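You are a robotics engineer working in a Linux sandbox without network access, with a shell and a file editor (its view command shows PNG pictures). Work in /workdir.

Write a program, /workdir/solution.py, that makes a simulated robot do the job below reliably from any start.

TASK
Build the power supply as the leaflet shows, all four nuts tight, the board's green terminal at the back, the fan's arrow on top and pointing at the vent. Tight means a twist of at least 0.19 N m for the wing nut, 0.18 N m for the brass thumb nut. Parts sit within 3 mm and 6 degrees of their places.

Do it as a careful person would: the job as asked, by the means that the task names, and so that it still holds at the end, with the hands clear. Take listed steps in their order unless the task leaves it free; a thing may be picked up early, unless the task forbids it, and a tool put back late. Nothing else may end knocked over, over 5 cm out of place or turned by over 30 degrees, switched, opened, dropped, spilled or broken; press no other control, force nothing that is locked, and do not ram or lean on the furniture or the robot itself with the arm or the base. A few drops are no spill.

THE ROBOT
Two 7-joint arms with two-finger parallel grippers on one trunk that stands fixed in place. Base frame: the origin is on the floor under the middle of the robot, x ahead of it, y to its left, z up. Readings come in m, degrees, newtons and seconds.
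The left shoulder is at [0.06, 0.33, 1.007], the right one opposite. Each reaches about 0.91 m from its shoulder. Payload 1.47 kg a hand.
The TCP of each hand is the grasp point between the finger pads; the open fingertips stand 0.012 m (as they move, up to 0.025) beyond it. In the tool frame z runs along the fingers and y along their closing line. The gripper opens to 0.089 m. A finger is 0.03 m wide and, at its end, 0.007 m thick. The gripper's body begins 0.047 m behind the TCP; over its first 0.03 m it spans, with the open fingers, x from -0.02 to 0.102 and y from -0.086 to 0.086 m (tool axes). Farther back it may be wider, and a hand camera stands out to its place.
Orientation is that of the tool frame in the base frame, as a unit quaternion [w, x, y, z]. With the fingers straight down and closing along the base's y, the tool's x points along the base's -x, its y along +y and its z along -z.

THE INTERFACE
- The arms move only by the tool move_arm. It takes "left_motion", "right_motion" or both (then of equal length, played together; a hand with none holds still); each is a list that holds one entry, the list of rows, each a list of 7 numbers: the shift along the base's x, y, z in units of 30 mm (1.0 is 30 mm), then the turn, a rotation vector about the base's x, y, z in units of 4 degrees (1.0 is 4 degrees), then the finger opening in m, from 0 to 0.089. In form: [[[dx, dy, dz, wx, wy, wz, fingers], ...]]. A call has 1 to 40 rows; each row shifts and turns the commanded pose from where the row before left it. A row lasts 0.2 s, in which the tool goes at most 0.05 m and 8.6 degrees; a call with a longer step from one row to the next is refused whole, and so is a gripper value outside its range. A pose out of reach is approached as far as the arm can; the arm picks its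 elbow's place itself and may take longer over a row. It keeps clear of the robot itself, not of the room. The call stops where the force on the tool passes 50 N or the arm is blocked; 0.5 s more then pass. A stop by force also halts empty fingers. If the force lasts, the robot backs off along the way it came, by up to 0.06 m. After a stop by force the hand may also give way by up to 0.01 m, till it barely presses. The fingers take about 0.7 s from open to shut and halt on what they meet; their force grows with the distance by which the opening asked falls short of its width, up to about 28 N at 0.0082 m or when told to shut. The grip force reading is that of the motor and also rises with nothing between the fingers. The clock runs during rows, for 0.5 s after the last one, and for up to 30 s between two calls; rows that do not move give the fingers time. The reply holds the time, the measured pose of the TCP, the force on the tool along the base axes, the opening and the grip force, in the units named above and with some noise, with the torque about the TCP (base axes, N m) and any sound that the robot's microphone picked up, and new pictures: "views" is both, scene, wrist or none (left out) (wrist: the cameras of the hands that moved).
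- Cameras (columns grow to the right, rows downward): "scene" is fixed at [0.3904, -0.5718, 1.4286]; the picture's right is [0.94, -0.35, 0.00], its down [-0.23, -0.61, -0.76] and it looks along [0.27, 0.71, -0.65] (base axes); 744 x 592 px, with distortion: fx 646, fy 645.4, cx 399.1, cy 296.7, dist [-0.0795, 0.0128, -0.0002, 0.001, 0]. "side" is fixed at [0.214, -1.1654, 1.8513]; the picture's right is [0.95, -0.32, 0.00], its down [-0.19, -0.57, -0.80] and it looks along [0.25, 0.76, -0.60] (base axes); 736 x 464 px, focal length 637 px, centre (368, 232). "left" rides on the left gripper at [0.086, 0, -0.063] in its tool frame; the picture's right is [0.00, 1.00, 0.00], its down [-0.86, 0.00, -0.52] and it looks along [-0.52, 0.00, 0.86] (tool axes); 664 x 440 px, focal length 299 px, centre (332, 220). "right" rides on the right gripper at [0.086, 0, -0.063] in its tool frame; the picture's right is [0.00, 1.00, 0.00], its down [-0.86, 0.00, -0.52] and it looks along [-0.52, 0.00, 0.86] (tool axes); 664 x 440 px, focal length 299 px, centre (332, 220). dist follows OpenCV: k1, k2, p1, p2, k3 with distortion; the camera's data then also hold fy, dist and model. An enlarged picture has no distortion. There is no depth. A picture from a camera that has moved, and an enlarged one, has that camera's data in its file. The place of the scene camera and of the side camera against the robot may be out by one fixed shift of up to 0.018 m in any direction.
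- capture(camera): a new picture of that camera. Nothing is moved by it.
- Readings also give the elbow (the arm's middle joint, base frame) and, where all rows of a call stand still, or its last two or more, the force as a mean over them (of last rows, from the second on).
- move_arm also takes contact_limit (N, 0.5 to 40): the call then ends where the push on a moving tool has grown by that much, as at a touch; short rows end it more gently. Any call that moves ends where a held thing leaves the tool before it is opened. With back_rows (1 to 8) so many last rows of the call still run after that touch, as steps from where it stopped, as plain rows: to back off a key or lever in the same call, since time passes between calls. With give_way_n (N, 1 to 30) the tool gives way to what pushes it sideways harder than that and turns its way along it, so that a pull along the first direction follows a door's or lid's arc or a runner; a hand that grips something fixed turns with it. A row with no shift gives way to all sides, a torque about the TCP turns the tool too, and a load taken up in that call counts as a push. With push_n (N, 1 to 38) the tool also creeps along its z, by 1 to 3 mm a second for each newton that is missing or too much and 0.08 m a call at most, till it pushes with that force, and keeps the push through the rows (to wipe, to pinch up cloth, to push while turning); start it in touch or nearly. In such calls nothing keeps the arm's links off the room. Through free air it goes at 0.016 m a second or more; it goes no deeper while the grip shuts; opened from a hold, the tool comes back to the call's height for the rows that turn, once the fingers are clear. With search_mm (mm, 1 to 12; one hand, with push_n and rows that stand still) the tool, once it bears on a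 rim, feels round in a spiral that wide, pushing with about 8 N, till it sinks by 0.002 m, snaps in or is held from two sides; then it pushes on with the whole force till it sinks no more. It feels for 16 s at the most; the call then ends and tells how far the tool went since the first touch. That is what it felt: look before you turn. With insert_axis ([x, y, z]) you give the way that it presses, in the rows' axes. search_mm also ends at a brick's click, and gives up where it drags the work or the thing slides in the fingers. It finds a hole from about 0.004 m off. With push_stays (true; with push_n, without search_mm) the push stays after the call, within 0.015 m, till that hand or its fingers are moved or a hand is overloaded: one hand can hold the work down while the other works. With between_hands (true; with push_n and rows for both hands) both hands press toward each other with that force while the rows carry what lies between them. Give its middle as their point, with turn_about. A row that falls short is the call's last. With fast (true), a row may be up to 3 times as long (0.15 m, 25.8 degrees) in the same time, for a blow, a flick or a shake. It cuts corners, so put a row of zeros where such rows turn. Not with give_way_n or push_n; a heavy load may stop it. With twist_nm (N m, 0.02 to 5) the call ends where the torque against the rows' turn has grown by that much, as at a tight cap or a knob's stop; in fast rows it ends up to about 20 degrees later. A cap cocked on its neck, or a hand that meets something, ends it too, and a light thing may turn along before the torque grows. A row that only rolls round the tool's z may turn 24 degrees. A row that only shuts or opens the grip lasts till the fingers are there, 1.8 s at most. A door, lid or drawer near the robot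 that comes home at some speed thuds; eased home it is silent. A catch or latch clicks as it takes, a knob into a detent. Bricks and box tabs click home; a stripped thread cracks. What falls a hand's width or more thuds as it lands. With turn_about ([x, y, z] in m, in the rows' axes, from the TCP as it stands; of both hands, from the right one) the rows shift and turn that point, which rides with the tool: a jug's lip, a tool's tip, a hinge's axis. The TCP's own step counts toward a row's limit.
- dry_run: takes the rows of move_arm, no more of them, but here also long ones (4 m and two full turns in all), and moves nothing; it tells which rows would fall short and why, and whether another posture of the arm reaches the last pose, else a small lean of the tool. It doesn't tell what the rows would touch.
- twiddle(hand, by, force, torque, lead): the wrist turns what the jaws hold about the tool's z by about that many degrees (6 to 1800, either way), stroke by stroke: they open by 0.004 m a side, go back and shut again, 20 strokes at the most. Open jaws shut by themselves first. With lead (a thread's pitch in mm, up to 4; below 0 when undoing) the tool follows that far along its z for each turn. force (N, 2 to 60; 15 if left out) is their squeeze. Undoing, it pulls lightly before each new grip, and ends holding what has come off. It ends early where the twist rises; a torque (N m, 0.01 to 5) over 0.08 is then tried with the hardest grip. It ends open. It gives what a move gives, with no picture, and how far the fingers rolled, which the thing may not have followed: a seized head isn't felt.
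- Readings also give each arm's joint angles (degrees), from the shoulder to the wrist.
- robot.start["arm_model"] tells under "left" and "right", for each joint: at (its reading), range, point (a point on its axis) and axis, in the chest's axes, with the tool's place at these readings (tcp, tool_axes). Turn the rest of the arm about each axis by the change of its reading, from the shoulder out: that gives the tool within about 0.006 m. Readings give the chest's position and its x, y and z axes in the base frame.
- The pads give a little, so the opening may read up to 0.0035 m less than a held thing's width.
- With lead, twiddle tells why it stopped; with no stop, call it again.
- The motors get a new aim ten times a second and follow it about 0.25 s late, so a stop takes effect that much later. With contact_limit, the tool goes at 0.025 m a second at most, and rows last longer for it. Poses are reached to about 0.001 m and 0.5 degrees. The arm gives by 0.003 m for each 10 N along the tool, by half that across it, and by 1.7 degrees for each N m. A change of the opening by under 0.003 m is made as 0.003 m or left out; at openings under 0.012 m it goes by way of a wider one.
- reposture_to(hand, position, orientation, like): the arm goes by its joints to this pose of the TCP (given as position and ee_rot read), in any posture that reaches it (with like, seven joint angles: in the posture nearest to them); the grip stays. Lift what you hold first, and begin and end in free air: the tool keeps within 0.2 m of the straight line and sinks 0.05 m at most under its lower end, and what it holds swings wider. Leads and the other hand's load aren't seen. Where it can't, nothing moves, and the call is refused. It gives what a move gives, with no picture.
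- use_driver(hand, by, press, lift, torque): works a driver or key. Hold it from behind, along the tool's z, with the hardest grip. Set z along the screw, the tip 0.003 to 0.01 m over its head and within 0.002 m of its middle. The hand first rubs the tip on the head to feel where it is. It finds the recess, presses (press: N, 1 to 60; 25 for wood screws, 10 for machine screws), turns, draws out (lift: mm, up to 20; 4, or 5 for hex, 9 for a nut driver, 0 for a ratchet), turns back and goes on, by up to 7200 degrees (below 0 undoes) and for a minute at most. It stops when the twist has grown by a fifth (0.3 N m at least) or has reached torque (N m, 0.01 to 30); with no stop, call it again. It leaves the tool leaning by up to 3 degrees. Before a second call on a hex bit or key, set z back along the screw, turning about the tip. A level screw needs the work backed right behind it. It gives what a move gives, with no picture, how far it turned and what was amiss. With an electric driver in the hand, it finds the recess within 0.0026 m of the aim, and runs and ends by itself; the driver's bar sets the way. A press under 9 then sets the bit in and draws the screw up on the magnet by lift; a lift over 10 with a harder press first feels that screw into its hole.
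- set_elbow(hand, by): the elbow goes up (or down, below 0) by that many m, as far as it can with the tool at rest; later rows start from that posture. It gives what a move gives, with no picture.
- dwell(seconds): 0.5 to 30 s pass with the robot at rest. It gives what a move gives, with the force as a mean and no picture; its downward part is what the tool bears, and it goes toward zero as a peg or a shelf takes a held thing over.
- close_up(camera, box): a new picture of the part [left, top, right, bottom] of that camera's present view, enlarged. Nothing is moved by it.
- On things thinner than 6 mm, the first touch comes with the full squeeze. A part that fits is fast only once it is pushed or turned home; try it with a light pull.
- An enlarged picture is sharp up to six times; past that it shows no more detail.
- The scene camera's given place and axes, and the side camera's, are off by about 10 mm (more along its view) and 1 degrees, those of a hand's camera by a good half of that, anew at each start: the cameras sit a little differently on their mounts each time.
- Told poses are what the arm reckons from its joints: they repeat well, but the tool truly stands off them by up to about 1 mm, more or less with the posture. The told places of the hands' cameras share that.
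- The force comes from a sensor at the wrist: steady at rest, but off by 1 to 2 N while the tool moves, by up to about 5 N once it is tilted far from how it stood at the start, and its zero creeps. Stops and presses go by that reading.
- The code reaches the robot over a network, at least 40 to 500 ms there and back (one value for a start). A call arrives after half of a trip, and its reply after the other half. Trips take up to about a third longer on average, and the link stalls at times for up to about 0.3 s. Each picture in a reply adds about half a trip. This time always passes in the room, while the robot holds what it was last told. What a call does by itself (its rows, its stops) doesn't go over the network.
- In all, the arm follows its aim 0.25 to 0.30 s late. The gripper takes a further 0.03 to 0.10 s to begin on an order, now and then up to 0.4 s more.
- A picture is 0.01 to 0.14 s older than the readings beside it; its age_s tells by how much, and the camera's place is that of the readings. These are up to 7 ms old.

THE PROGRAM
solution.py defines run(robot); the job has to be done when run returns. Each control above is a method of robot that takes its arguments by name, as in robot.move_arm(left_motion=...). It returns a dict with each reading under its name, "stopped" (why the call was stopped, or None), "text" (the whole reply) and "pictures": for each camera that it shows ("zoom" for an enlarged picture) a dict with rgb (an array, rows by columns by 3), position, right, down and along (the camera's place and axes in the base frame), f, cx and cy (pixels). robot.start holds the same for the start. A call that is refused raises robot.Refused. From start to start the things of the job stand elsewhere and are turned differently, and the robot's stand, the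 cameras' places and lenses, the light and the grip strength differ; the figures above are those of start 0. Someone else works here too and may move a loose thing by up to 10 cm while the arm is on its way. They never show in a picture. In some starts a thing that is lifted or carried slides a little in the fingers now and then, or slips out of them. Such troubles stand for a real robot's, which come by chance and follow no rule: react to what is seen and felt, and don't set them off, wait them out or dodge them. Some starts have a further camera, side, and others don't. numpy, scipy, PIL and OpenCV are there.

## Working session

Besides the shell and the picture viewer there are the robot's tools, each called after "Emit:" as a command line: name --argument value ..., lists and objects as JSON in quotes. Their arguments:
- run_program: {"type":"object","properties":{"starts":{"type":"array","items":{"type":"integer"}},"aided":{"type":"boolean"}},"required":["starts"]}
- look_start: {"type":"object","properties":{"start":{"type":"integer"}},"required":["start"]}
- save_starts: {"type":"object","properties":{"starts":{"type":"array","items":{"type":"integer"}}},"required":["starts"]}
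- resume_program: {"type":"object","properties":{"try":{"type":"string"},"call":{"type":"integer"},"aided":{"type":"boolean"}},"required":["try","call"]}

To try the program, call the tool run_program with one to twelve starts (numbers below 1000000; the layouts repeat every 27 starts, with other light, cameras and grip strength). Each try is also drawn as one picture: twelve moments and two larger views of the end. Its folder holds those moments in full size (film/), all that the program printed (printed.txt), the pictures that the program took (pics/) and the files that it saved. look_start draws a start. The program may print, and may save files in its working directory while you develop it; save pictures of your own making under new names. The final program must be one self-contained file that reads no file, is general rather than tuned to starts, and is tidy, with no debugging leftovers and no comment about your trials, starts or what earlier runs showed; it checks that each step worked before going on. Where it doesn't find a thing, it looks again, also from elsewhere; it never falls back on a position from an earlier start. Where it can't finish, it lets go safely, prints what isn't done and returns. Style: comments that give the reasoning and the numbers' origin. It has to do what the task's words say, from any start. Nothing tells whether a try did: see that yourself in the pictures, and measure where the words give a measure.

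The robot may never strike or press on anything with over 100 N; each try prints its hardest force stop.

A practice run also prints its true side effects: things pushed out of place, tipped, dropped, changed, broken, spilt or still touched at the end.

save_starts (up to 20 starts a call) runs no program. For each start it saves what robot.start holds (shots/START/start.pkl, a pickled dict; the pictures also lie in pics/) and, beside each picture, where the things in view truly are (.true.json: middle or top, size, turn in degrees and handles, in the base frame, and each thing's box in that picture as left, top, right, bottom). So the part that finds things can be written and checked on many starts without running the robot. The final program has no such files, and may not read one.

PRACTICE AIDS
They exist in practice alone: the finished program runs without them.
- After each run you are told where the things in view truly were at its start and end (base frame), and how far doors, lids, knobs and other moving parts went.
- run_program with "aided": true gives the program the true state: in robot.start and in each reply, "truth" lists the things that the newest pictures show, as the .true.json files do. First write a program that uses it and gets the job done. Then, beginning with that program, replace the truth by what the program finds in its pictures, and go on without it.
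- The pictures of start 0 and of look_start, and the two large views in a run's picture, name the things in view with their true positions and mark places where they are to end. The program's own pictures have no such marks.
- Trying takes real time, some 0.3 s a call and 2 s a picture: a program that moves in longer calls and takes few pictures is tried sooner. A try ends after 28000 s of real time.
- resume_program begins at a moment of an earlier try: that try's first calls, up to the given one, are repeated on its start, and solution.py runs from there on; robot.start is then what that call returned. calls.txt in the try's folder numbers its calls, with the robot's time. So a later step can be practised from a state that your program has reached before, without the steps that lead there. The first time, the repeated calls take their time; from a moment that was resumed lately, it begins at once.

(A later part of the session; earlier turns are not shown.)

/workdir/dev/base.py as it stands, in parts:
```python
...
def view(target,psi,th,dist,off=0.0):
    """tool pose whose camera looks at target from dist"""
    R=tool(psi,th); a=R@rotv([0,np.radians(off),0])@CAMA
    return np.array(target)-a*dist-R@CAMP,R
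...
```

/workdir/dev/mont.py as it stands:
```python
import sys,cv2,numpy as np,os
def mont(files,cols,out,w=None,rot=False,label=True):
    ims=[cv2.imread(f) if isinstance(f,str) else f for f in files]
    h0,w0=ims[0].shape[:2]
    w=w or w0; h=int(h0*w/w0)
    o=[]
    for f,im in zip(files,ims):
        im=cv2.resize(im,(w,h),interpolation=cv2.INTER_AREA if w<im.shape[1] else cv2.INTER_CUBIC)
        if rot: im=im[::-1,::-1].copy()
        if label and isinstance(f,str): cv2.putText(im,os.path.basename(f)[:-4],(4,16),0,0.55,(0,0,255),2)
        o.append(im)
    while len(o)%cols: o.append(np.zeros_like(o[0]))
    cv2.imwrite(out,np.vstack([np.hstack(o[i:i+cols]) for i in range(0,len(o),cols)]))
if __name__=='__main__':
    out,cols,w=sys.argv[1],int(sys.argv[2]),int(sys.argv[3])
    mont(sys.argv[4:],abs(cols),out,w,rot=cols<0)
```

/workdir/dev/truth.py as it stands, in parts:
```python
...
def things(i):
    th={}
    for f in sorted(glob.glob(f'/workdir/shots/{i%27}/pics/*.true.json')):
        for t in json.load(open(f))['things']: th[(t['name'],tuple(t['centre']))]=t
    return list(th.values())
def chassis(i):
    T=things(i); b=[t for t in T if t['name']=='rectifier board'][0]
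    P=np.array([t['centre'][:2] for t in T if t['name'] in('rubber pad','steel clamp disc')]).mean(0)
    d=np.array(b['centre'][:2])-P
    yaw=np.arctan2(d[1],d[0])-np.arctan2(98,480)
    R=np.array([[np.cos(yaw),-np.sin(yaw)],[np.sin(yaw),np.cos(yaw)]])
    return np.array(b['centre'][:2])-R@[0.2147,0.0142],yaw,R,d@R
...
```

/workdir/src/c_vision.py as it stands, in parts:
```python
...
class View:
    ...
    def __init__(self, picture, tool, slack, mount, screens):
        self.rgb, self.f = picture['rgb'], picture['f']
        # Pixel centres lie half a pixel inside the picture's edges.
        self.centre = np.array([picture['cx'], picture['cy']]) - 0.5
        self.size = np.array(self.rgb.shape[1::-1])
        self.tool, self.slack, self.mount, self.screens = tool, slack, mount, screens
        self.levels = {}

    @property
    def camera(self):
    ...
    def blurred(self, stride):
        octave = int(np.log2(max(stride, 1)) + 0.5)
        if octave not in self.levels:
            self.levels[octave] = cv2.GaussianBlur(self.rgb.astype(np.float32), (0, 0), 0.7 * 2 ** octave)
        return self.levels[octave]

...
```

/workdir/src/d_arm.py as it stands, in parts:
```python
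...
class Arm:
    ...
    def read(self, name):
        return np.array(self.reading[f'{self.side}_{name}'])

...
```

```bash
cd /workdir; cat src/d_arm.py src/e_kinds.py src/f_bench.py
```

```text
# ---------------------------------------------------------------------------
# The arms.
# ---------------------------------------------------------------------------

DOWN = frame(turn=(180, 0, 0))  # fingers straight down, the camera on the +x side


def aimed(heading, tilt):
    """The tool with its camera on the side of this azimuth, and its fingers tipped toward that side."""
    return frame(turn=(0, 0, heading)) @ frame(turn=(0, -tilt, 0)) @ DOWN


class Arm:
    """One arm with its hand and camera."""

    def __init__(self, robot, side):
        self.robot, self.side, self.reading = robot, side, robot.start
        model = robot.start['arm_model'][side]
        chest = np.eye(4)
        chest[:3, :3], chest[:3, 3] = np.transpose(robot.start['chest axes']), robot.start['chest position']
        self.zero, self.limits = np.array(model['at']), np.array(model['range'])
        self.pivots = 1000 * placed(chest, model['point'])
        self.axes = np.array(model['axis']) @ chest[:3, :3].T
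        self.axes /= norm(self.axes, axis=1)[:, None]
        self.zero_tool = frame(1000 * placed(chest, model['tcp']))
        self.zero_tool[:3, :3] = Rotation.from_matrix(chest[:3, :3] @ np.transpose(model['tool_axes'])).as_matrix()
        self.shoulder = self.pivots[0]
        self.aim, self.opening = self.pose, OPEN
        # The description allows the camera about 6 mm and 0.6 degrees of error on its mount.
        self.mount = Estimate(CAMERA_MOUNT, 6, 0.6)

    # Readings

    def read(self, name):
        return np.array(self.reading[f'{self.side}_{name}'])

    @property
    def pose(self):
        return frame(1000 * self.read('position'), Rotation.from_quat(np.roll(self.read('ee_rot'), -1)).as_rotvec(True))

    @property
    def width(self):
        return 1000 * float(self.read('gripper_width'))

    # Kinematics

    def chain(self, joints):
        """Tool poses, joint places and joint axes for a stack of joint angles."""
        motion = np.tile(np.eye(4), (len(joints), 1, 1))
        pivots, axes = [], []
        for pivot, axis, angles in zip(self.pivots, self.axes, (joints - self.zero).T):
            pivots.append(motion[:, :3, :3] @ pivot + motion[:, :3, 3])
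            axes.append(motion[:, :3, :3] @ axis)
            motion[:, :3, :3] = motion[:, :3, :3] @ Rotation.from_rotvec(np.outer(angles, axis), True).as_matrix()
            motion[:, :3, 3] = pivots[-1] - motion[:, :3, :3] @ pivot
        return motion @ self.zero_tool, np.stack(pivots, 1), np.stack(axes, 1)

    def solve(self, poses):
        """Joint angles with the elbow up for a stack of tool poses, and whether each is a sound posture."""
        joints = np.tile([0., 15, 0, 95, 0, 60, 0], (len(poses), 1))
        ahead = self.chain(joints[:1])[0][0, :3, 3] - self.shoulder
        wrists = poses[:, :3, 3] - 247 * poses[:, :3, 2] - self.shoulder
        joints[:, 0] = (azimuth(wrists) - azimuth(ahead)) * np.sign(self.axes[0, 2])
        tools, _, axes = self.chain(joints)
        have, want = tools[:, :3, 0], poses[:, :3, 0]
        joints[:, 6] = np.degrees(np.arctan2((np.cross(have, want) * axes[:, 6]).sum(1), (have * want).sum(1)))
        # The joints that swing the elbow aside are used sparingly.
        freedom = np.array([1, 1, 0.3, 1, 0.7, 1, 1])
        for _ in range(30):
            tools, pivots, axes = self.chain(joints)
            miss = np.c_[poses[:, :3, 3] - tools[:, :3, 3], 250 * np.radians(turn_of(poses @ inv(tools)))]
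            slopes = np.concatenate([np.cross(axes, tools[:, None, :3, 3] - pivots), 250 * axes], 2) * freedom[:, None]
            damping = (10 + 0.3 * (miss ** 2).sum(1))[:, None, None] * np.eye(6)
            step = slopes @ np.linalg.solve(slopes.transpose(0, 2, 1) @ slopes + damping, miss[..., None])
            joints = wrapped(joints + np.degrees(step[..., 0]) * freedom)
            joints[:, 3] = np.maximum(joints[:, 3], 28)
        # Straight moves let the elbow wander, which needs spare travel; a straight wrist would flip over.
        spare = np.minimum(joints - self.limits[:, 0], self.limits[:, 1] - joints)
        return joints, (norm(miss, axis=1) < 1) & (spare.min(1) > 15) & (joints[:, 5] > 12)

    def spare_reach(self, poses):
        """How much further the arm could stretch: 645 mm to a wrist that lies 247 mm back and 76 mm aside."""
        way = poses[..., :3, 3] - self.shoulder
        along = (way * poses[..., :3, 2]).sum(-1)
        aside = np.sqrt(np.maximum((way ** 2).sum(-1) - along ** 2, 0))
        return 645 - np.hypot(along - 247, aside - 76)

    def bearing(self, points):
        return azimuth(points - self.shoulder)

    def lean_and_spin(self, poses):
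        """The tool's lean from straight down (a rotation vector), and its camera's azimuth less the arm's."""
        pivot = np.cross(-Z, poses[..., :3, 2])
        lean = pivot * (angle_between(-Z, poses[..., :3, 2]) / (norm(pivot, axis=-1) + 1e-9))[..., None]
        side = Rotation.from_rotvec(-lean, degrees=True).apply(np.array(poses[..., :3, 0]))
        return lean, wrapped(azimuth(side) - self.bearing(poses[..., :3, 3]))

    def way(self, start, goal, step=45, turn=7.5):
        """Poses along the straight line, turning the way round that keeps the last joint off its stop."""
        ends = np.array([start, goal])
        leans, spins = self.lean_and_spin(ends)
        places = ends[:, :3, 3]
        headings = spins + self.bearing(places)
        angle = np.hypot(norm(leans[1] - leans[0]), headings[1] - headings[0])
        count = int(np.ceil(max(norm(places[1] - places[0]) / step, angle / turn, 1)))
        shares = [np.array([1 - i / count, i / count]) for i in range(1, count + 1)]
        return [frame(s @ places, s @ leans) @ aimed(s @ headings, 0) for s in shares]

    # Controls

    def call(self, control, **arguments):
        self.reading = getattr(self.robot, control)(**arguments)
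        if self.reading['stopped']:
            self.aim = self.pose
        return self.reading['stopped']

    def play(self, poses, openings=None, **limits):
        """Goes through the poses, a row each. Returns why it was stopped, or None."""
        openings = np.broadcast_to(self.opening if openings is None else openings, len(poses))
        for first in range(0, len(poses), 40):
            rows = []
            for pose, self.opening in zip(poses[first:first + 40], openings[first:]):
                shift, turn = pose[:3, 3] - self.aim[:3, 3], turn_of(pose @ inv(self.aim))
                rows.append([float(v) for v in (*shift / 30, *turn / 4, self.opening / 1000)])
                self.aim = pose.copy()
            if stopped := self.call('move_arm', **{f'{self.side}_motion': [rows]}, **limits):
                return stopped
        return None

    def glide(self, goal, opening=None, step=45, rest=0, **limits):
        return self.play(self.way(self.aim, goal, step) + [goal] * rest, opening, **limits)

    def swing(self, goal):
        """Goes by the joints, which also brings the elbow back up. Returns whether it got there."""
        like = self.solve(goal[None])[0][0]
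        orientation = np.roll(Rotation.from_matrix(goal[:3, :3]).as_quat(), 1)
        try:
            stopped = self.call('reposture_to', hand=self.side, position=(goal[:3, 3] / 1000).tolist(),
                                orientation=orientation.tolist(), like=like.tolist())
        except self.robot.Refused:
            return False
        if not stopped:
            self.aim = goal.copy()
        return not stopped

    def at(self, goal, within=3):
        return norm(self.pose[:3, 3] - goal[:3, 3]) < within and norm(turn_of(inv(goal) @ self.pose)) < 2

    def look(self, *targets, screens=()):
        """One picture for each target: None for the whole view, or (point, radius) for an enlarged one."""
        # The tool truly stands up to a millimetre off its reading, alike for all pictures from one place.
        slack = Estimate(np.eye(4), 0.5, 0.1)
        views = []
        for target in targets:
            if target is None:
                picture = self.robot.capture(camera=self.side)['pictures'][self.side]
            else:
                x, y, depth = placed(inv(self.pose @ self.mount.pose), target[0])
                size = np.array([332, 220])
                half = size * np.clip(299 * target[1] / depth / 220, 1 / 6, 1)
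                centre = np.clip(size + 299 * np.array([x, y]) / depth, half, 2 * size - half)
                window = np.r_[centre - half, centre + half].round().astype(int).tolist()
                picture = self.robot.close_up(camera=self.side, box=window)['pictures']['zoom']
            # The picture tells the hand's turn more finely than the rounded quaternion does.
            turn = Rotation.from_matrix(np.c_[picture['right'], picture['down'], picture['along']]).as_matrix()
            tool = self.pose
            tool[:3, :3] = turn @ CAMERA_MOUNT[:3, :3].T
            views.append(View(picture, tool, slack, self.mount, [(fingers(round(self.width)), tool), *screens]))
            views[-1].hand, views[-1].width = self.side, self.width  #DEV
        return views

    def vantage(self, target, distance, spin=0):
        """A pose within reach that shows the target just over the fingers, from as nearly above as can be."""
        sight = CAMERA_MOUNT @ frame(turn=(8, 0, 0))
        for back, tilt, turn in itertools.product((1, 1.3), (39, 30, 50, 20, 60), (spin, spin / 2)):
            pose = aimed(self.bearing(target) + turn, tilt)
            pose = frame(target - placed(pose @ sight, (0, 0, distance * back))) @ pose
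            if self.spare_reach(pose) > 10 and self.solve(pose[None])[1][0]:
                return pose
        return None


# ---------------------------------------------------------------------------
# The kinds of part: how they may lie and how they can be held.
# ---------------------------------------------------------------------------

def pinch(centre, width, patch, turn=(0, 0, 0), pitch=135, cost=0.0, firm=True, least=0.35):
    """A place for the jaws: they close along its y, and touch a patch of these half sizes along its x and z.

    The pads must cover the least share of that patch. Only a firm pinch keeps the part from swivelling when it is
    pushed home.
    """
    return SimpleNamespace(pose=frame(centre, turn), width=width, patch=patch, pitch=pitch, cost=cost, firm=firm,
                           least=least)


def grips_of(place):
    """The poses of the tool, in the part's frame, that put enough of a pinch's patch between the pads."""
    spots = box(np.linspace(-1, 1, 7) * place.patch[0], (0,), np.linspace(-1, 1, 7) * place.patch[1])
    tip = fingertip(place.width)
    for pitch in range(-place.pitch, place.pitch + 1, 15):
        for depth, aside in itertools.product((1, 2, 3, 4.5, 6.5, 9, 13), (-9, 0, 9)):
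            tool = aimed(0, pitch) @ frame((aside, 0, depth - tip))
            x, _, z = placed(inv(tool), spots).T
            # The rubber starts a millimetre up the finger.
            covered = np.mean((abs(x) < 13.5) & (z < tip - 1.1))
            if covered > place.least:
                cost = place.cost + 2 * (1 - covered) + 1 / depth + abs(aside) / 30
                yield place.pose @ tool, place.width, cost, place.firm


class Kind:
    """What the parts of one sort share.

    fold: in how many turns about its axis it looks alike (0 for all). rests: the attitudes, as tilt and roll,
    in which it lies still on level ground. pedestal: how high it is laid out. lean: how far off upright it safely rights
    itself when let go. drops: the heights over its seat from which it may slide down by itself.
    """

    def __init__(self, name, shape, fold, pinches, rests=((0, 0),), pedestal=0, lean=0, drops=(0,), reversible=False):
        self.name, self.shape, self.fold, self.rests, self.pedestal = name, shape, fold, rests, pedestal
        self.lean, self.drops, self.reversible = lean, drops, reversible
        self.turns = np.array([frame(turn=(0, 0, yaw)) for yaw in range(0, 360, 360 // fold if fold else 15)])
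        self.flip = turned_about(shape.middle, (0, 180, 0))
        tools, widths, costs, firm = zip(*(grip for place in pinches for grip in grips_of(place)))
        self.grips = np.rec.fromarrays([tools, widths, costs, firm],
                                       [('tool', float, (4, 4)), ('width', float), ('cost', float), ('firm', bool)])

    def all_round(self, rests, step):
        """The attitudes of these rests that differ, a step of yaw apart."""
        return [frame(turn=(0, 0, yaw)) @ frame(turn=(0, tilt, 0)) @ frame(turn=(0, 0, roll)) for tilt, roll in rests
                for yaw in range(0, 360 if tilt % 180 else 360 // (self.fold or 360), step)]

    def alike(self, pose):
        """The poses that cannot be told from this one; for a round part, one of them has its y level."""
        if not self.fold:
            pose = pose @ frame(turn=(0, 0, azimuth(pose[2])))
        poses = pose @ self.turns
        return np.vstack([poses, poses @ self.flip]) if self.reversible else poses


ENDWISE, CROSSWISE, ABOUT = (90, 0, 0), (0, 0, 90), (0, 0, 180)
SPACER = Kind('spacer', washer_shape(7.05, 14, 3.5), 0,
              [pinch((0, 0, 7), 14, (0, 6.5)), pinch((0, 0, 7), 14, (5, 5), ENDWISE, 180, 0.5, firm=False)],
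              rests=((0, 0), (90, 0)), lean=20, drops=(0, 4, 8, 12), reversible=True)
THUMB_NUT = Kind('thumb nut', thumb_nut_shape(), 0,
                 [pinch((0, 0, 9), 23.6, (0, 4.5), pitch=180)] +
                 [pinch((0, 0, 7), 14, (5, 5), (side * 90, 0, 0), 180, 0.5, firm=False) for side in (-1, 1)],
                 rests=((0, 0), (90, 0), (50, 0), (180, 0)), lean=15)
WING_NUT = Kind('wing nut', wing_nut_shape(), 2,
                [pinch((0, 0, 4), 14, (0, 3.5), CROSSWISE, 60)] +
                [pinch((0, 0, 13), 35.3, (2 + abs(roll) / 8, 1.5), (0, 0, roll), 180, 0.5, firm=False, least=0.9)
                 for roll in (-16.3, 0, 16.3)],
                rests=((0, 0), (90, -16.3), (90, 16.3), (180, 0)), lean=25)
PAD = Kind('rubber pad', washer_shape(28, 3, 3.75), 0, [pinch((0, 0, 1.5), 56, (0, 1.3), pitch=45)],
           pedestal=10.7, drops=(0, 3, 6, 10), reversible=True)
DISC = Kind('steel disc', washer_shape(24, 2, 3.75), 0, [pinch((0, 0, 1), 48, (0, 0.9), pitch=45)],
            pedestal=10.7, drops=(0, 2), reversible=True)
TRANSFORMER = Kind('transformer', transformer_shape(), 0,
                   [pinch((0, 0, 16), 60, (0, 9)), pinch((0, 0, 16), 32, (9, 9), ENDWISE, 180, 0.5, firm=False)],
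                   rests=((0, 0), (90, 0)), lean=10, reversible=True)
BOARD = Kind('board', board_shape(), 1,
             [pinch((0, 0, 1), 70.2, (8, 0.9), (0, 0, yaw), 45) for yaw in (-90, 90)], pedestal=12.2, drops=(0, 2))
FAN = Kind('fan', fan_shape(), 1,
           [pinch((0, 0, 48), 60, (8, 9), (0, 0, yaw), 180) for yaw in (0, 180)] +
           [pinch((0, 0, 53), 20, (12, 5), (0, 0, yaw), 60, 0.5) for yaw in (-90, 90)] +
           [pinch((0, 0, 30), 60, (8, 8), (side * 90, 0, 0), 180, 0.5, firm=False) for side in (-1, 1)],
           rests=((0, 0), (-90, 0), (90, 0)), lean=8, drops=(0, 10, 18))
LARGE, SMALL = (PAD, DISC, TRANSFORMER, BOARD, FAN), (SPACER, THUMB_NUT, WING_NUT)


class Part(Estimate):
    """A part of the kit; raised is the height of its pedestal, foot the level it reaches down to when tipped."""

    def __init__(self, kind, pose, shift=3, turn=12, raised=0, foot=None):
        super().__init__(pose, shift, turn, kind.shape)
        self.kind, self.raised, self.foot = kind, raised, foot

    @property
    def middle(self):
        return placed(self.pose, self.shape.middle)


# ---------------------------------------------------------------------------
# The bench: what stands where, and finding parts on it.
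# ---------------------------------------------------------------------------

class Relief:
    """The height of the bench and of the solids on it, mapped in the chassis frame, a millimetre to a cell."""

    def __init__(self, chassis, solids):
        self.into = frame((700, 400, 0)) @ inv(chassis)
        self.maps = {0: np.full((900, 1400), TABLE_Z, np.float32)}
        for corners in sorted(solids, key=lambda corners: corners[:, 2].max()):
            cv2.fillConvexPoly(self.maps[0], cv2.convexHull(self.cells(corners)), corners[:, 2].max())

    def cells(self, points):
        return (points @ self.into[:2, :3].T + self.into[:2, 3] + 0.5).astype(np.int32)

    def height(self, points, margin=0):
        """The greatest height within the margin of each point; with a margin below 0, the least."""
        if margin not in self.maps:
            reach = cv2.getStructuringElement(cv2.MORPH_ELLIPSE, (2 * abs(margin) + 1,) * 2)
            self.maps[margin] = (cv2.dilate if margin > 0 else cv2.erode)(self.maps[0], reach)
        cells = self.cells(points)
        return self.maps[margin][cells[..., 1].clip(0, 899), cells[..., 0].clip(0, 1399)]

    def intrusion(self, points, poses, margin):
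        """How deep the points, carried by each pose, lie in the relief; below 0, how far they clear it."""
        world = points @ np.swapaxes(poses[..., :3, :3], -1, -2) + poses[..., None, :3, 3]
        return (self.height(world, margin) - world[..., 2]).max(-1)

    def gap(self, part):
        """How far the part floats over the ground (or lies in it, below 0), giving it the benefit of the doubt."""
        low, high = (-self.intrusion(part.shape.points, part.pose, margin) - part.raised for margin in (2, -2))
        return max(low, 0) + min(high, 0)


def standing(shape, attitude, point):
    """The pose with this attitude that has the shape's middle over the point and its lowest corner level with it."""
    pose = attitude @ frame(-shape.middle)
    return frame(point - Z * placed(pose, shape.points)[:, 2].min()) @ pose


class Bench:
    """What is known of the bench."""

    def __init__(self, chassis):
        self.chassis, self.leaflet = chassis, None
        self.loose, self.fitted, self.pedestals = [], [], []

    def point(self, x, y, z=0):
        return placed(self.chassis.pose, (x, y, z))

    def bodies(self, without=None):
        return [body for body in (self.chassis, *self.fitted, *self.loose) if body is not without]

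    def screens(self, without=None):
        return [(body.shape, body.pose) for body in self.bodies(without)]

    def relief(self, bodies):
        solids = [placed(self.chassis.pose, level) for level in (MAT, TRAY)] + self.pedestals
        solids += [placed(body.pose, solid) for body in bodies for solid in body.shape.solids]
        if self.leaflet:
            solids += [placed(self.leaflet.pose, box((-215, 215), (0.577 * z - 12, 300), (z,)))
                       for z in range(10, 270, 10)]
        return Relief(self.chassis.pose, solids)

    def oddities(self, view):
        """A grid of points on the bench, and how much each differs in colour from the ground round it."""
        grid = placed(self.chassis.pose, np.dstack([*np.meshgrid(np.arange(-510, 490, 2), np.arange(-243, 230, 2)),
                                                    np.zeros((237, 500))]))
        ground = self.relief([]).height(grid)
        grid[..., 2] = ground + 3
        pixels = view.project(grid)[0].astype(np.float32)
        colours = np.log(cv2.remap(view.blurred(1), pixels, None, cv2.INTER_LINEAR) + 8)
        shade = colours.mean(-1)
        hues = colours - shade[..., None]
        usual_shade = cv2.medianBlur(np.uint8(45 * shade), 31) / 45
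        odd = np.full(ground.shape, np.inf)
        clear = view.inside(pixels) & (cv2.remap(self.covered(view), pixels, None, cv2.INTER_NEAREST) == 0)
        for level in (TABLE_Z, MAT_Z, FLOOR_Z):
            area = abs(ground - level) < 0.2
            if (area & clear).any():
                # Shadows change the shade much and the hue little. Near a step either ground may show.
                change = np.hypot(norm(hues - np.median(hues[area & clear], axis=0), axis=-1) / 0.25,
                                  (shade - usual_shade) / 0.7)
                near = cv2.dilate(np.uint8(area), np.ones((9, 9))) > 0
                odd[near] = np.minimum(odd, change)[near]
        return grid, np.where(clear & np.isfinite(odd), np.clip(odd - 0.3, 0, 1), 0)

    def covered(self, view):
        """The pixels taken up by the fingers and by things that are known."""
        mask = np.zeros(view.rgb.shape[:2], np.uint8)
        bodies = self.bodies() + [self.leaflet] * bool(self.leaflet)
        solids = [placed(pose, solid) for shape, pose in [view.screens[0]] + [(b.shape, b.pose) for b in bodies]
                  for solid in shape.solids]
        for corners in solids + self.pedestals:
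            cv2.fillConvexPoly(mask, cv2.convexHull(view.project(corners)[0].clip(-9e3, 9e3).astype(np.int32)), 1)
        return cv2.dilate(mask, np.ones((9, 9)))

    def trials(self, view, point, kind, span, ground):
        """The likeliest ways for a part of this kind to lie near the point."""
        round_about = ring(kind.shape.radius + span / 2, 0)
        heights = ground.height(point + round_about)
        low, high = heights.min(), np.percentile(heights, 85)
        attitudes = kind.all_round(kind.rests, 15)
        # On level ground only its place and yaw are free; at a step it may also be tipped downhill.
        level = dict(shift=(4, 4, 0.5), turn=(0.7, 0.7, 15))
        ways = [(z, raised, attitudes, level) for z in {low, high} for raised in {0, kind.pedestal}]
        if high > low:
            axis = np.cross((heights - heights.mean()) @ round_about, Z)
            tipped = [frame(turn=axis / norm(axis) * tip) @ attitude for tip in (17, 34) for attitude in attitudes]
            ways.append((low, 0, tipped, dict(foot=low)))
        for z, raised, attitudes, traits in ways:
            spot = view.on_level(view.project(point)[0], z + raised + 3) - 3 * Z
            found = slide(kind.shape, [standing(kind.shape, attitude, spot) for attitude in attitudes], view, span)
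            yield from (Part(kind, pose, raised=raised, **traits) for _, pose in found[:2 + len(found) // 12])

    def recognise(self, view, point, kinds, span, guesses=()):
        """The part, of one of these kinds, that best explains the picture near the point; None if none does."""
        ground = self.relief([self.chassis, *self.fitted])
        trials = [*guesses] + [part for kind in kinds for part in self.trials(view, point, kind, span, ground)]
        for count, reaches in ((None, (2.5, 1.2)), (5, (1.5, 0.8, 0.4))):
            trials = trials[:count]
            for part in trials:
                # One picture tells distance poorly, so move the part along its line of sight till it rests.
                ray = part.middle - view.camera[:3, 3]
                part.prior = part.pose = frame(ray / abs(ray[2]) * np.clip(ground.gap(part), -15, 15)) @ part.pose
                fit([part], [(part, view)], reaches)
                part.share, length = agreement(part, [view])
                # Chance confirms about a third of any outline; what is confirmed beyond that is evidence.
                doubt = 0.33 + 0.02 * abs(ground.gap(part))
                if part.foot is not None:
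                    # A tipped pose can be bent to fit anything, so it has to do better and reach the lower ground.
                    doubt += 0.04 + 0.02 * abs(placed(part.pose, part.shape.points)[:, 2].min() - part.foot)
                part.evidence = (part.share - doubt) * length
            trials.sort(key=lambda part: -part.evidence)
        self.last_trials = trials  #DEV
        if trials and trials[0].share > 0.48 and trials[0].evidence > trials[0].shape.radius:
            return trials[0]
        return None
```

```bash
cd /workdir; cat dev/lib.py dev/tcal.py dev/tfind.py dev/collect.py dev/truth.py dev/build.py; cat /tmp/tf.sh; ls start0/pics shots/0 shots/0/pics
```

```text
import sys,pickle,time,os,glob,json
os.environ.setdefault('OMP_NUM_THREADS','1'); os.environ.setdefault('OPENBLAS_NUM_THREADS','1')
sys.path.insert(0,'/workdir/dev')
import build
for _f in sorted(glob.glob('/workdir/src/[a-y]_*.py')): exec(compile(open(_f).read(),_f,'exec'))
from mont import mont
np.set_printoptions(precision=2,suppress=True,linewidth=170)
def overlay(view,bodies,up=1,label='',crop=None,found=False):
    im=cv2.resize(view.rgb[...,::-1],None,fx=up,fy=up,interpolation=cv2.INTER_CUBIC); allp=[]
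    for b in bodies:
        m=view.match(b,0.6)
        if not m: continue
        px=m.found-m.normals*m.offsets[:,None]; allp.append(px)
        q=m.clarity*np.exp(-(m.offsets/m.reach)**2)
        for p,n,c in zip(px,m.normals,q):
            t=n[::-1]*(1,-1)*2; a=((p+.5)*up-.5+t)*16; bb=((p+.5)*up-.5-t)*16
            cv2.line(im,tuple(int(x) for x in a),tuple(int(x) for x in bb),(0,0,255) if c<.3 else (255,0,255) if c<.6 else (255,255,0),1,cv2.LINE_AA,4)
    if crop and allp:
        P=np.vstack(allp)*up; c=(P.min(0)+P.max(0))/2; r=(P.max(0)-P.min(0)).max()*crop/2+4
        s=400/(2*r); im=cv2.warpAffine(im,np.array([[s,0,200-s*c[0]],[0,s,200-s*c[1]]]),(400,400),flags=cv2.INTER_AREA if s<1 else cv2.INTER_LINEAR)
    elif crop: im=cv2.resize(im,(400,400))
    cv2.putText(im,label,(4,18),0,0.55,(0,0,255),2)
    return im
def told(p):
    T=np.eye(4); T[:3,:3]=Rotation.from_matrix(np.c_[p['right'],p['down'],p['along']]).as_matrix(); T[:3,3]=np.array(p['position'])*1000; return T
def load_old(run,mode='cam'):
    L=pickle.load(open(f'/workdir/runs/{run}/log.pkl','rb')); mounts={h:Estimate(CAMERA_MOUNT,8,0.7) for h in('left','right')}; V=[]; last=None
    for i,e in enumerate(L):
        if e['cam'] not in mounts: continue
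        T=told(e['pic'])@inv(CAMERA_MOUNT)
        if mode=='tcp': T[:3,3]=np.array(e['state'][e['cam']+'_position'])*1000
        if last is None or norm(T-last)>0.5: slack=Estimate(np.eye(4),0.5,0.1)
        last=T
        scr=[(gripper_shape(round(e['state'][e['cam']+'_gripper_width']*1000)),T)] if 'gripper_shape' in globals() else []
        v=View(e['pic'],T,slack,mounts[e['cam']],scr); v.tag=e['tag']; v.i=i; v.hand=e['cam']; v.state=e['state']; V.append(v)
    return V,mounts
def pv(T): return np.r_[T[:3,3],turn_of(T)]
from scipy.spatial import cKDTree
def shape_fit(builder,par,names,bodies_views,free=(),reach=0.8,sig=1.0):
    """one Gauss-Newton step on shape parameters jointly with poses; bodies_views: [(body,[views])]"""
    base=builder(**par); D=[]
    for n in names:
        s=builder(**{**par,n:par[n]+0.04})
        f=np.c_[s.points,s.left+s.right]; _,j=cKDTree(f).query(np.c_[base.points,base.left+base.right])
        d=s.points[j]-base.points; t=base.strides/norm(base.strides,axis=1)[:,None]; d-=t*(d*t).sum(1)[:,None]
        d[norm(d,axis=1)>0.2]=0; D.append(d/0.04)
    D=np.array(D); tree=cKDTree(base.points)
    U=[b for b,_ in bodies_views]+list(free); k=len(names)
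    H=np.diag(np.r_[np.full(k,sig**-2.),np.concatenate([e.spread**-2. for e in U])])
    g=H@np.r_[np.zeros(k),np.concatenate([pv(inv(e.pose)@e.prior) for e in U])]
    for body,views in bodies_views:
        body.shape=base
        for view in views:
            m=view.match(body,reach)
            if not m: continue
            world=placed(body.pose,m.points); px,depth=view.project(world); n=m.normals; r=m.offsets
            sl=np.c_[n,-((px-view.centre)*n).sum(1)/view.f]@view.camera[:3,:3].T*(view.f/depth)[:,None]
            fr={body:(body.pose,1),view.mount:(view.camera,-1),view.slack:(view.tool@view.slack.pose,-1)}
            J=np.zeros((len(r),len(U),6))
            for i,u in enumerate(U):
                if u in fr:
                    P,s=fr[u]; J[:,i]=s*np.c_[sl@P[:3,:3],np.radians(np.cross(world-P[:3,3],sl))@P[:3,:3]]
            J=np.c_[(D[:,tree.query(m.points)[1]]*(sl@body.pose[:3,:3])).sum(2).T,J.reshape(len(r),-1)]
            w=m.clarity*m.weights/5/(.16+(.1/m.scale)**2)/(1+(3*r/m.reach)**2)
            H+=J.T@(J*w[:,None]); g+=J.T@(r*w)
    x=np.linalg.solve(H,g); sd=np.sqrt(np.diag(inv(H)))
    for n,d in zip(names,x): par[n]=par[n]+float(d)
    for u,s in zip(U,x[k:].reshape(-1,6)): u.pose=u.pose@frame(s[:3],s[3:])
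    base=builder(**par)
    for b,_ in bodies_views: b.shape=base
    return ' '.join(f'{n}={par[n]:.2f}'+('?' if s>.25 else '') for n,s in zip(names,sd))
import inspect
def defaults(f): return {k:v.default for k,v in inspect.signature(f).parameters.items()}
def load_cal(mode='cam'):
    V,mounts=load_old('006_start0',mode); C=pickle.load(open('/workdir/dev/cal.pkl','rb'))
    mounts['left'].pose=CAMERA_MOUNT@frame((-8.85,-.9,-.3),np.degrees([.0029,-.0008,-.0032]))
    mounts['right'].pose=CAMERA_MOUNT@frame((-3.2,2.9,-7.3),np.degrees([.0015,.0101,-.0012]))
    for v in V:
        T=np.eye(4); T[:3,:3]=Rotation.from_matrix(C[v.i]['R']).as_matrix(); T[:3,3]=C[v.i]['c']*1000
        v.slack.pose=inv(v.tool)@T@inv(v.mount.pose)
    return V,mounts
def load_views(run):
    L=pickle.load(open(f'/workdir/runs/{run}/views.pkl','rb')); mounts={h:Estimate(CAMERA_MOUNT,6,0.6) for h in('left','right')}; V=[]; last=None
    for e in L:
        T=e['tool']
        if last is None or norm(T-last)>0.5: slack=Estimate(np.eye(4),0.5,0.1)
        last=T
        pic=dict(rgb=cv2.imdecode(e['png'],1),f=e['f'],cx=e['c'][0],cy=e['c'][1])
        v=View(pic,T,slack,mounts[e['hand']],[(fingers(round(e['width'])),T)]); v.tag=e['tag']; v.hand=e['hand']; v.width=e['width']; V.append(v)
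        v.tiles=[View(dict(rgb=cv2.imdecode(t['png'],1),f=t['f'],cx=t['c'][0],cy=t['c'][1]),T,slack,mounts[e['hand']],v.screens) for t in e.get('tiles',[])]
    return V,mounts
def load_run(run):
    V,m=load_views(run); M,C,S=pickle.load(open(f'/workdir/runs/{run}/cal.pkl','rb'))
    for h in m: m[h].pose=M[h]
    for v,s in zip(V,S): v.slack.pose=s
    return V,m,C
RUNS=[r.split('/')[-2] for r in sorted(glob.glob('/workdir/runs/*/cal.pkl'))]
import sys; sys.path.insert(0,'/workdir/dev')
from lib import *
import truth
for run in sys.argv[1:]:
    i=int(run.split('start')[1]); V,m=load_views(run); c,yaw,_,_=truth.chassis(i); t0=time.process_time(); out=f'{i}'
    res=[]
    for x in(620,740):
      for y in range(-240,361,120):
        res+=slide(CHASSIS,[frame((x,y,FLOOR_Z),(0,0,a)) for a in range(-114,-65,4)],V[0],85)[:1]
    res.sort(key=lambda r:-r[0])
    ch=Estimate(res[0][1],(30,30,1),(.02,.02,10),CHASSIS)
    for h in('right','left'):
        vs=[v for v in V if v.hand==h and v.tag in('first','cal','survey') and v.f<300]
        cal=[v for v in vs if v.tag=='cal']
        a=calibrate(cal); p0=pv(inv(CAMERA_MOUNT)@m[h].pose)
        if h=='right': fit([ch],[(ch,V[0])],(12,6,3))
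        b=calibrate([v for v in V if v.hand=='right' and v.tag=='first']+cal if h=='right' else cal,ch); p1=pv(inv(CAMERA_MOUNT)@m[h].pose)
        b=calibrate(vs,ch)
        print(i,h,f'{a:.2f} {b:.2f} {agreement(ch,vs)[0]:.2f}',p0,p1,pv(inv(CAMERA_MOUNT)@m[h].pose),pv(ch.pose)[[0,1,2,5]]-np.r_[c*1000,761,np.degrees(yaw)])
        if h=='right': ch=Estimate(ch.pose,.4,(.02,.02,.1),CHASSIS)
    pickle.dump(({h:m[h].pose for h in m},ch.pose,[v.slack.pose for v in V]),open(f'/workdir/runs/{run}/cal.pkl','wb'))
    print('   time',round(time.process_time()-t0,1))
import sys; sys.path.insert(0,'/workdir/dev')
from lib import *
import truth
NAMES={'nylon spacer':SPACER,'brass thumb nut':THUMB_NUT,'wing nut':WING_NUT,'rubber pad':PAD,'steel clamp disc':DISC,'ring transformer':TRANSFORMER,'rectifier board':BOARD,'cooling fan':FAN}
def mosaic(v):
    im=cv2.resize(v.rgb,None,fx=3,fy=3,interpolation=cv2.INTER_CUBIC); f=v.f*3; c=(v.centre+.5)*3-.5
    for t in v.tiles:
        s=f/t.f; M=np.c_[np.eye(2)*s,c-s*t.centre]; w=cv2.warpAffine(t.rgb,M,im.shape[1::-1],borderMode=cv2.BORDER_REPLICATE); k=cv2.warpAffine(np.ones(t.rgb.shape[:2],np.uint8),M,im.shape[1::-1],flags=cv2.INTER_NEAREST)>0; im[k]=w[k]
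    return im,f,c
def zoom(v,M,p,r,screens):
    im,f,c=M; px,d=v.project(p); px=(px+.5)*3-.5; h=int(r*f/d); x0,y0=np.clip(px.astype(int)-h,0,np.array(im.shape[1::-1])-2*h)
    return View(dict(rgb=im[y0:y0+2*h,x0:x0+2*h].copy(),f=f,cx=c[0]+.5-x0,cy=c[1]+.5-y0),v.tool,v.slack,v.mount,v.screens+screens)
if __name__=='__main__':
  ims=[]
  for run in sys.argv[2:]:
    i=int(run.split('start')[1]); V,m,C=load_run(run); B=Bench(Estimate(C,0,0,CHASSIS)); S=[v for v in V if v.tag=='survey']; Ms=[mosaic(v) for v in S]; t0=time.process_time(); out=''
    for t in truth.things(i):
        p=np.array(t['centre'])*1000; k=NAMES[t['name']]; j=min(range(4),key=lambda j:abs(S[j].project(p)[0][0]-332)); big=k in LARGE
        q=p+np.random.default_rng(0).normal(0,8 if big else 3,3); q[2]=755
        z=zoom(S[j],Ms[j],q,95 if big else 35,B.screens())
        r=B.recognise(z,q,LARGE if big else SMALL,35 if big else 12); b=B.last_trials[0]
        e=b.middle-p; tl=angle_between(Z,b.pose[:3,2]); dt=abs(tl-t['tilt']); dt=min(dt,abs(180-tl-t['tilt'])) if k.reversible else dt
        other=max([x.evidence/b.evidence for x in B.last_trials if x.kind is not k]+[0])
        bad=r is None or b.kind is not k or norm(e)>3.5 or dt>12
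        out+=f' {k.name[:2]}{b.share:.2f}'+(f'/{other:.2f}' if other>.6 else '')
        if bad: print('  BAD',i,t['name'],t['tilt'],b.kind.name,round(b.share,2),e,round(tl)); ims.append(overlay(z,[b],2,f'{i} {k.name}',crop=1.8))
    print(i,out,round(time.process_time()-t0))
  if ims: mont(ims,5,sys.argv[1],300)
import sys,pickle,os
sys.path.insert(0,'/workdir/dev')
import truth
def run(robot):
    i=int(os.getcwd().split('start')[-1]); c,yaw,_,_=truth.chassis(i); CH=frame((*(c*1000),761),(0,0,np.degrees(yaw)))
    A={h:Arm(robot,h) for h in('left','right')}; log=[]; lf=open('log.txt','w')
    def go(a,P,tag,*targets):
        if P is None: print('none',tag,file=lf); return
        t=a.reading['time_s']; ok=a.swing(P)
        print(tag,a.side,ok,round(a.reading['time_s']-t,1),P[:3,3].round(),a.read('joint angles').round(),a.solve(P[None])[0][0].round(),file=lf,flush=True)
        if targets and ok:
            for v in a.look(*targets): log.append(dict(tag=tag,hand=a.side,width=a.width,tool=v.tool,f=v.f,c=v.centre+.5,png=cv2.imencode('.png',v.rgb)[1]))
    def park(a):
        p=np.array([400,470*np.sign(a.shoulder[1]),1030.]); go(a,frame(p)@aimed(a.bearing(p),20),'park')
    park(A['left'])
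    a=A['right']; go(a,a.vantage(np.array([620,40,761.]),420,-20),'first',None)
    T=truth.things(i)
    for h,s in(('right',1),('left',-1)):
        a=A[h]
        go(a,a.vantage(placed(CH,(0,0,0)),230,60*s),'cal',None,(placed(a.vantage(placed(CH,(0,0,0)),230,60*s),(0,0,10)),45))
        for x in(110,330):
            p=placed(CH,(s*x,-70,0)); go(a,a.vantage(p,340,np.degrees(yaw)+90-a.bearing(p)),'survey',None)
            tiles=[]
            for cx,cy in itertools.product((111,332,553),(73,220,367)):
                if cy==367 and cx!=332: continue
                pic=robot.close_up(camera=h,box=[cx-111,cy-73,cx+111,cy+73])['pictures']['zoom']
                tiles.append(dict(f=pic['f'],c=(pic['cx'],pic['cy']),png=cv2.imencode('.png',pic['rgb'])[1]))
            log[-1]['tiles']=tiles
        for t in T:
            p=np.array(t['centre'])*1000
            if (h=='right')!=(p[1]<0): continue
            if t['tilt'] not in(0,180) and t['name']!='ring transformer' and not(t['name']=='wing nut' and t['tilt']==90 and p[2]>755):
                for tilt in(0,15,30,45):
                    P=frame(p+(0,0,45+max(t['size'])*500))@aimed(a.bearing(p),tilt); P=P@frame((0,0,-20))
                    if a.spare_reach(P)>10: break
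                go(a,P,t['name'],(p,20+max(t['size'])*600))
                a.glide(frame((0,0,60))@a.aim)
        if h=='right' and i in(84,94):
            for w in(20,60):
                p=placed(CH,(370,-170,0)); p[2]=790; P=frame(p)@aimed(a.bearing(p),0); go(a,frame((0,0,80))@P,'touch'); a.glide(P,w,rest=3)
                P[2,3]=752+fingertip(w)+3; a.glide(P,rest=2); f0=a.read('mean force')
                for k in range(8):
                    a.glide(frame((0,0,-.7))@a.aim,rest=2); print('touch',w,a.width,round(a.pose[2,3]-752-fingertip(a.width),2),a.read('mean force')-f0,file=lf)
                    if abs(a.read('mean force')-f0)[2]>5: break
                a.glide(frame((0,0,100))@a.aim,OPEN)
        park(a)
    pickle.dump(log,open('views.pkl','wb'))
import json,glob,numpy as np
def things(i):
    th={}
    for f in sorted(glob.glob(f'/workdir/shots/{i%27}/pics/*.true.json')):
        for t in json.load(open(f))['things']: th[(t['name'],tuple(t['centre']))]=t
    return list(th.values())
def chassis(i):
    T=things(i); b=[t for t in T if t['name']=='rectifier board'][0]
    P=np.array([t['centre'][:2] for t in T if t['name'] in('rubber pad','steel clamp disc')]).mean(0)
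    d=np.array(b['centre'][:2])-P
    yaw=np.arctan2(d[1],d[0])-np.arctan2(98,480)
    R=np.array([[np.cos(yaw),-np.sin(yaw)],[np.sin(yaw),np.cos(yaw)]])
    return np.array(b['centre'][:2])-R@[0.2147,0.0142],yaw,R,d@R
if __name__=='__main__':
    S=np.array([[0.06,0.33],[0.06,-0.33]])
    for i in range(27):
        c,yaw,R,d=chassis(i)
        s=''
        for n,p in dict(B1=(-100,0),B2=(-22,0),FL=(32,-46),BL=(32,46),BR=(84,46),slot=(127,0),board0=(215,14)).items():
            X=c+R@np.array(p)/1000; s+=f' {n} '+'/'.join(f'{x*1000:.0f}' for x in np.linalg.norm(S-X,axis=1))
        b=[t for t in things(i) if t['name']=='rectifier board'][0]
        print(i,(c*1000).round(),round(np.degrees(yaw),1),b['yaw'],(d*1000).round(),s)
import glob,sys,re
def source(dev=True):
    s=''.join(open(f).read() for f in sorted(glob.glob('/workdir/src/[a-y]_*.py')))
    if dev: return s
    return '\n'.join(l for l in s.split('\n') if '#DEV' not in l)
if __name__=='__main__':
    mode=sys.argv[1]
    s=source(mode!='final')
    if mode!='final':
        for extra in sys.argv[1:]: s+='\n\n'+open(f'/workdir/dev/{extra}.py').read()
    open('/workdir/solution.py','w').write(s); compile(s,'solution.py','exec'); print(len(s.split('\n')),'lines')
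rm -f /tmp/m1.png /tmp/m2.png; cd /workdir
python dev/tfind.py /tmp/m1.png 012_start84 012_start88 012_start91 > /tmp/o1 & python dev/tfind.py /tmp/m2.png 012_start94 012_start101 012_start107 > /tmp/o2; wait; cat /tmp/o1 /tmp/o2; python -c "
import cv2,numpy as np,glob
cv2.imwrite('/tmp/m.png',np.vstack([cv2.imread(f) for f in glob.glob('/tmp/m[12].png')]))"
shots/0:
pics
start.pkl

shots/0/pics:
000_left.json
000_left.png
000_left.true.json
000_right.json
000_right.png
000_right.true.json
000_scene.json
000_scene.png
000_scene.true.json
000_side.json
000_side.png
000_side.true.json

start0/pics:
000_left.json
000_left.png
000_right.json
000_right.png
000_scene.json
000_scene.png
000_side.json
000_side.png
```

View /workdir/start0/pics/000_scene.png

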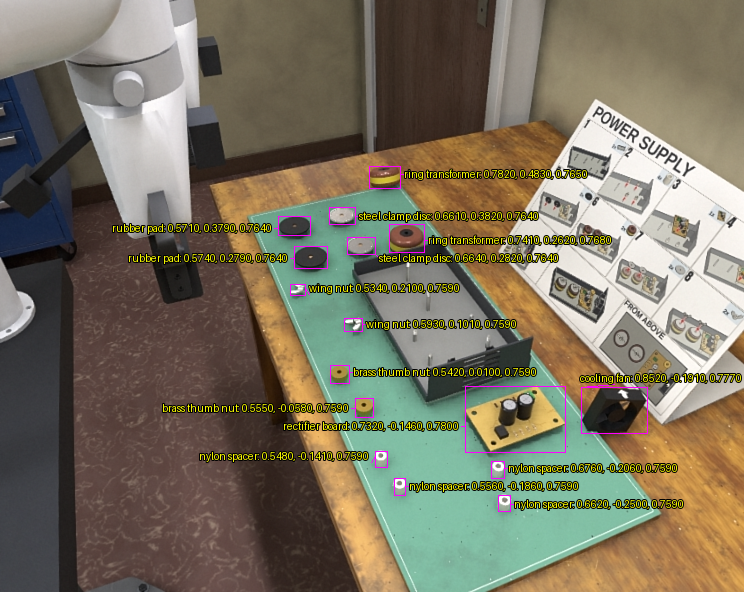

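```bash
cd /workdir; python - <<'E'
import re
p='src/c_vision.py'; s=open(p).read()
s=s.replace("""        self.levels = {}

""","""        # Brass on wood differs in colour more than in shade, and dim pictures have weak edges: boost both.
        grey = self.rgb.mean(-1, keepdims=True, dtype=np.float32)
        self.vivid = (grey + 1.8 * (self.rgb - grey)) * np.float32(np.clip(110 / (np.median(grey) + 1), 1, 2))
        self.levels = {}

""")
s=s.replace("cv2.GaussianBlur(self.rgb.astype(np.float32), (0, 0), 0.7 * 2 ** octave)","cv2.GaussianBlur(self.vivid, (0, 0), 0.7 * 2 ** octave)")
open(p,'w').write(s)
p='src/f_bench.py'; s=open(p).read()
s=s.replace("np.log(cv2.remap(view.blurred(1), pixels, None, cv2.INTER_LINEAR) + 8)","np.log(cv2.remap(np.float32(view.rgb), pixels, None, cv2.INTER_LINEAR) + 8)")
open(p,'w').write(s)
E
time bash /tmp/tf.sh; python dev/tcal.py 012_start84 012_start88 012_start91 011_start0 > /tmp/o1 & python dev/tcal.py 012_start94 012_start101 012_start107 011_start1 > /tmp/o2; wait; cat /tmp/o1 /tmp/o2
```

```text
  BAD 84 wing nut 76 wing nut 0.47 [-2.86 -1.24 -1.77] 91
84  ru0.94 tr0.71 st0.90 ru0.96 tr0.75 st0.94 sp0.93 sp0.94 sp0.94/0.71 sp0.84 bo0.88 fa0.63/0.73 wi0.47 wi0.74 th0.82 th0.83 12
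88  ru0.92 tr0.85 st0.90 ru0.88 tr0.75 st0.94 sp0.68 sp0.73 sp0.94 sp0.95 bo0.87 fa0.95 wi0.69 wi0.57 th0.71 th0.93 12
91  ru0.94 tr0.66 st0.81 ru0.95 tr0.74 st0.94 sp0.97 sp0.97 sp0.94 sp0.99 bo0.87 fa0.91 wi0.69 wi0.66 th0.82 th0.87 16
94  ru0.95 tr0.85 st0.84 ru0.89 tr0.82 st0.94 sp0.84 sp0.88/0.83 sp0.92 sp0.89 bo0.86 fa0.94 wi0.78 wi0.66 th0.92 th0.81 13
101  ru0.94 tr0.75 st0.82 ru0.99 tr0.73 st0.97 sp0.95 sp0.93 sp0.87 sp0.95 bo0.86 fa0.99 wi0.62 wi0.72 th0.81 th0.70 14
  BAD 107 cooling fan 19 board 0.58 [18.32 32.16  1.46] 1
107  ru0.86 tr0.77 st0.83 ru0.97 tr0.71 st0.97 sp0.94 sp0.92/0.65 sp0.84/0.91 sp0.96 bo0.87 fa0.58/1.00 wi0.73 wi0.85 th0.82 th0.80 16
84 right 0.96 0.94 0.88 [-6.95  0.63  6.67 -0.11 -0.16  0.15] [-7.01  0.35  6.86 -0.3  -0.12  0.16] [-7.    0.4   6.84 -0.27 -0.13  0.15] [-0.35  0.78 -0.46 -0.03]
84 left 0.83 0.86 0.89 [-1.94 -3.45 -6.77  0.17  0.25 -0.02] [-1.97 -3.14 -6.93  0.34  0.24 -0.07] [-2.43 -3.26 -6.88  0.27  0.43 -0.11] [-0.39 -0.04 -0.48 -0.05]
   time 4.7
88 right 0.70 0.84 0.82 [-2.82 -3.84 -1.7   0.24  0.26  0.62] [-3.19 -3.59 -1.85  0.37  0.43  0.58] [-3.17 -3.69 -1.78  0.31  0.42  0.58] [ 0.13  0.2  -0.18 -0.27]
88 left 0.77 0.80 0.85 [ -0.91  -1.42 -12.69  -0.32  -0.29  -0.  ] [ -0.49  -1.51 -12.66  -0.35  -0.46   0.05] [ -0.74  -1.7  -12.59  -0.46  -0.37  -0.01] [-0.08  0.19 -0.15 -0.18]
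   time 4.4
91 right 0.83 0.90 0.85 [ 0.18 -5.59  5.89  0.41 -0.31 -0.51] [-0.07 -5.49  5.84  0.48 -0.18 -0.54] [-0.31 -5.46  5.82  0.49 -0.09 -0.61] [-0.23  1.38  0.21 -0.24]
91 left 0.83 0.82 0.87 [-7.73  7.1   2.85  0.02  0.12  0.49] [-7.56  7.11  2.85 -0.    0.04  0.5 ] [-7.66  7.    2.89 -0.04  0.09  0.5 ] [-0.42  0.46  0.02 -0.27]
   time 4.6
0 right 0.72 0.78 0.79 [-1.31  3.16 -5.69  0.1   0.42  0.05] [-1.45  2.79 -5.54 -0.11  0.45 -0.  ] [-1.77  2.79 -5.53 -0.11  0.59 -0.05] [-0.79 -0.38 -0.04 -0.3 ]
0 left 0.90 0.91 0.85 [-9.87  0.83 -0.02  0.11  0.04 -0.26] [-9.37  0.97 -0.17  0.21 -0.16 -0.15] [-9.75  0.85 -0.06  0.11  0.01 -0.23] [-0.87  0.3  -0.41 -0.18]
   time 4.6
94 right 0.71 0.79 0.82 [ 2.78  2.9  -2.22 -0.    0.1  -0.48] [ 2.35  3.14 -2.39  0.13  0.27 -0.57] [ 2.41  3.06 -2.32  0.1   0.24 -0.56] [-0.56 -0.19 -0.47 -0.21]
94 left 0.69 0.70 0.87 [  1.41   0.78 -11.69  -0.36  -0.27  -0.49] [  1.26   0.91 -11.71  -0.26  -0.19  -0.49] [  1.14   0.55 -11.57  -0.46  -0.17  -0.53] [-0.22  0.03 -0.02 -0.28]
   time 4.0
101 right 0.80 0.84 0.82 [ 2.84 -0.27  3.57 -0.58  0.15 -0.32] [ 2.66 -1.02  3.98 -1.06  0.19 -0.41] [ 2.68 -1.03  3.99 -1.06  0.18 -0.4 ] [-0.95  0.73 -0.62 -0.1 ]
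101 left 0.72 0.81 0.88 [-1.78 -0.8  -2.68 -0.09 -0.5  -0.5 ] [-1.38 -0.77 -2.7  -0.07 -0.69 -0.47] [-1.58 -0.95 -2.6  -0.18 -0.58 -0.48] [-0.72  0.74 -0.71 -0.18]
   time 3.9
107 right 0.90 0.91 0.84 [-2.86  0.41  3.62  0.41  0.4   0.2 ] [-2.93  0.44  3.62  0.43  0.42  0.15] [-2.91  0.39  3.64  0.39  0.42  0.16] [-0.05  0.71 -0.49 -0.09]
107 left 0.85 0.83 0.86 [ 1.83 -2.78 -5.6   0.16  0.36 -0.03] [ 1.43 -2.43 -5.75  0.36  0.52 -0.09] [ 1.36 -2.84 -5.59  0.12  0.55 -0.1 ] [ 0.42  0.73  0.11 -0.14]
   time 3.9
1 right 0.81 0.81 0.85 [-0.34  2.46 -2.   -0.09  0.02 -0.03] [-0.32  2.24 -1.9  -0.22 -0.02 -0.09] [-0.39  2.22 -1.88 -0.23  0.02 -0.09] [-0.37  0.7  -0.65 -0.17]
1 left 0.90 0.96 0.88 [ 0.28 -0.74 13.33  0.01  0.32 -0.07] [-0.26 -0.91 13.46 -0.12  0.57 -0.17] [-0.33 -0.98 13.47 -0.17  0.57 -0.2 ] [-0.28  0.23 -0.26 -0.2 ]
   time 4.0
real	0m49.767s
user	1m35.706s
sys	0m1.012s
```

```bash
cd /workdir; cat > dev/layouts.py <<'E'
import sys; sys.path.insert(0,'/workdir/dev')
from lib import *
import truth
ims=[]
COL={'nylon spacer':(255,255,255),'brass thumb nut':(0,200,255),'wing nut':(255,0,255),'rubber pad':(0,0,0),'steel clamp disc':(180,180,180),'ring transformer':(0,0,200),'rectifier board':(0,255,255),'cooling fan':(255,0,0)}
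RAD={'nylon spacer':7,'brass thumb nut':12,'wing nut':14,'rubber pad':28,'steel clamp disc':24,'ring transformer':30,'rectifier board':45,'cooling fan':30}
for i in range(27):
    c,yaw,R,_=truth.chassis(i); im=np.full((260,520,3),(60,110,160),np.uint8)
    f=lambda p:(int(260+p[0]/2),int(125-p[1]/2))
    cv2.rectangle(im,f((-400,-200)),f((400,110)),(130,170,90),-1); cv2.rectangle(im,f((-145,-80)),f((145,80)),(90,90,90),-1)
    for sy in(-330,330):
        s=(np.array([60,sy])-c*1000)@R; cv2.circle(im,f(s),362,(0,0,0),1)
    for t in truth.things(i):
        p=(np.array(t['centre'][:2])-c)@R*1000; cv2.circle(im,f(p),RAD[t['name']]//2,COL[t['name']],-1)
        if t['tilt'] not in(0,) and not(t['name']=='wing nut' and t['tilt']==90): cv2.putText(im,str(int(t['tilt'])),f(p+(10,10)),0,.45,(0,255,0),1)
    cv2.putText(im,str(i),(4,18),0,.6,(255,255,255),2); ims.append(im)
ims.append(ims[0]*0)
cv2.imwrite('/tmp/lay.png',cv2.resize(np.vstack([np.hstack(ims[k:k+4]) for k in range(0,28,4)]),None,fx=.9,fy=.9,interpolation=cv2.INTER_AREA))
E
python dev/layouts.py
```

```text
(no output)
```

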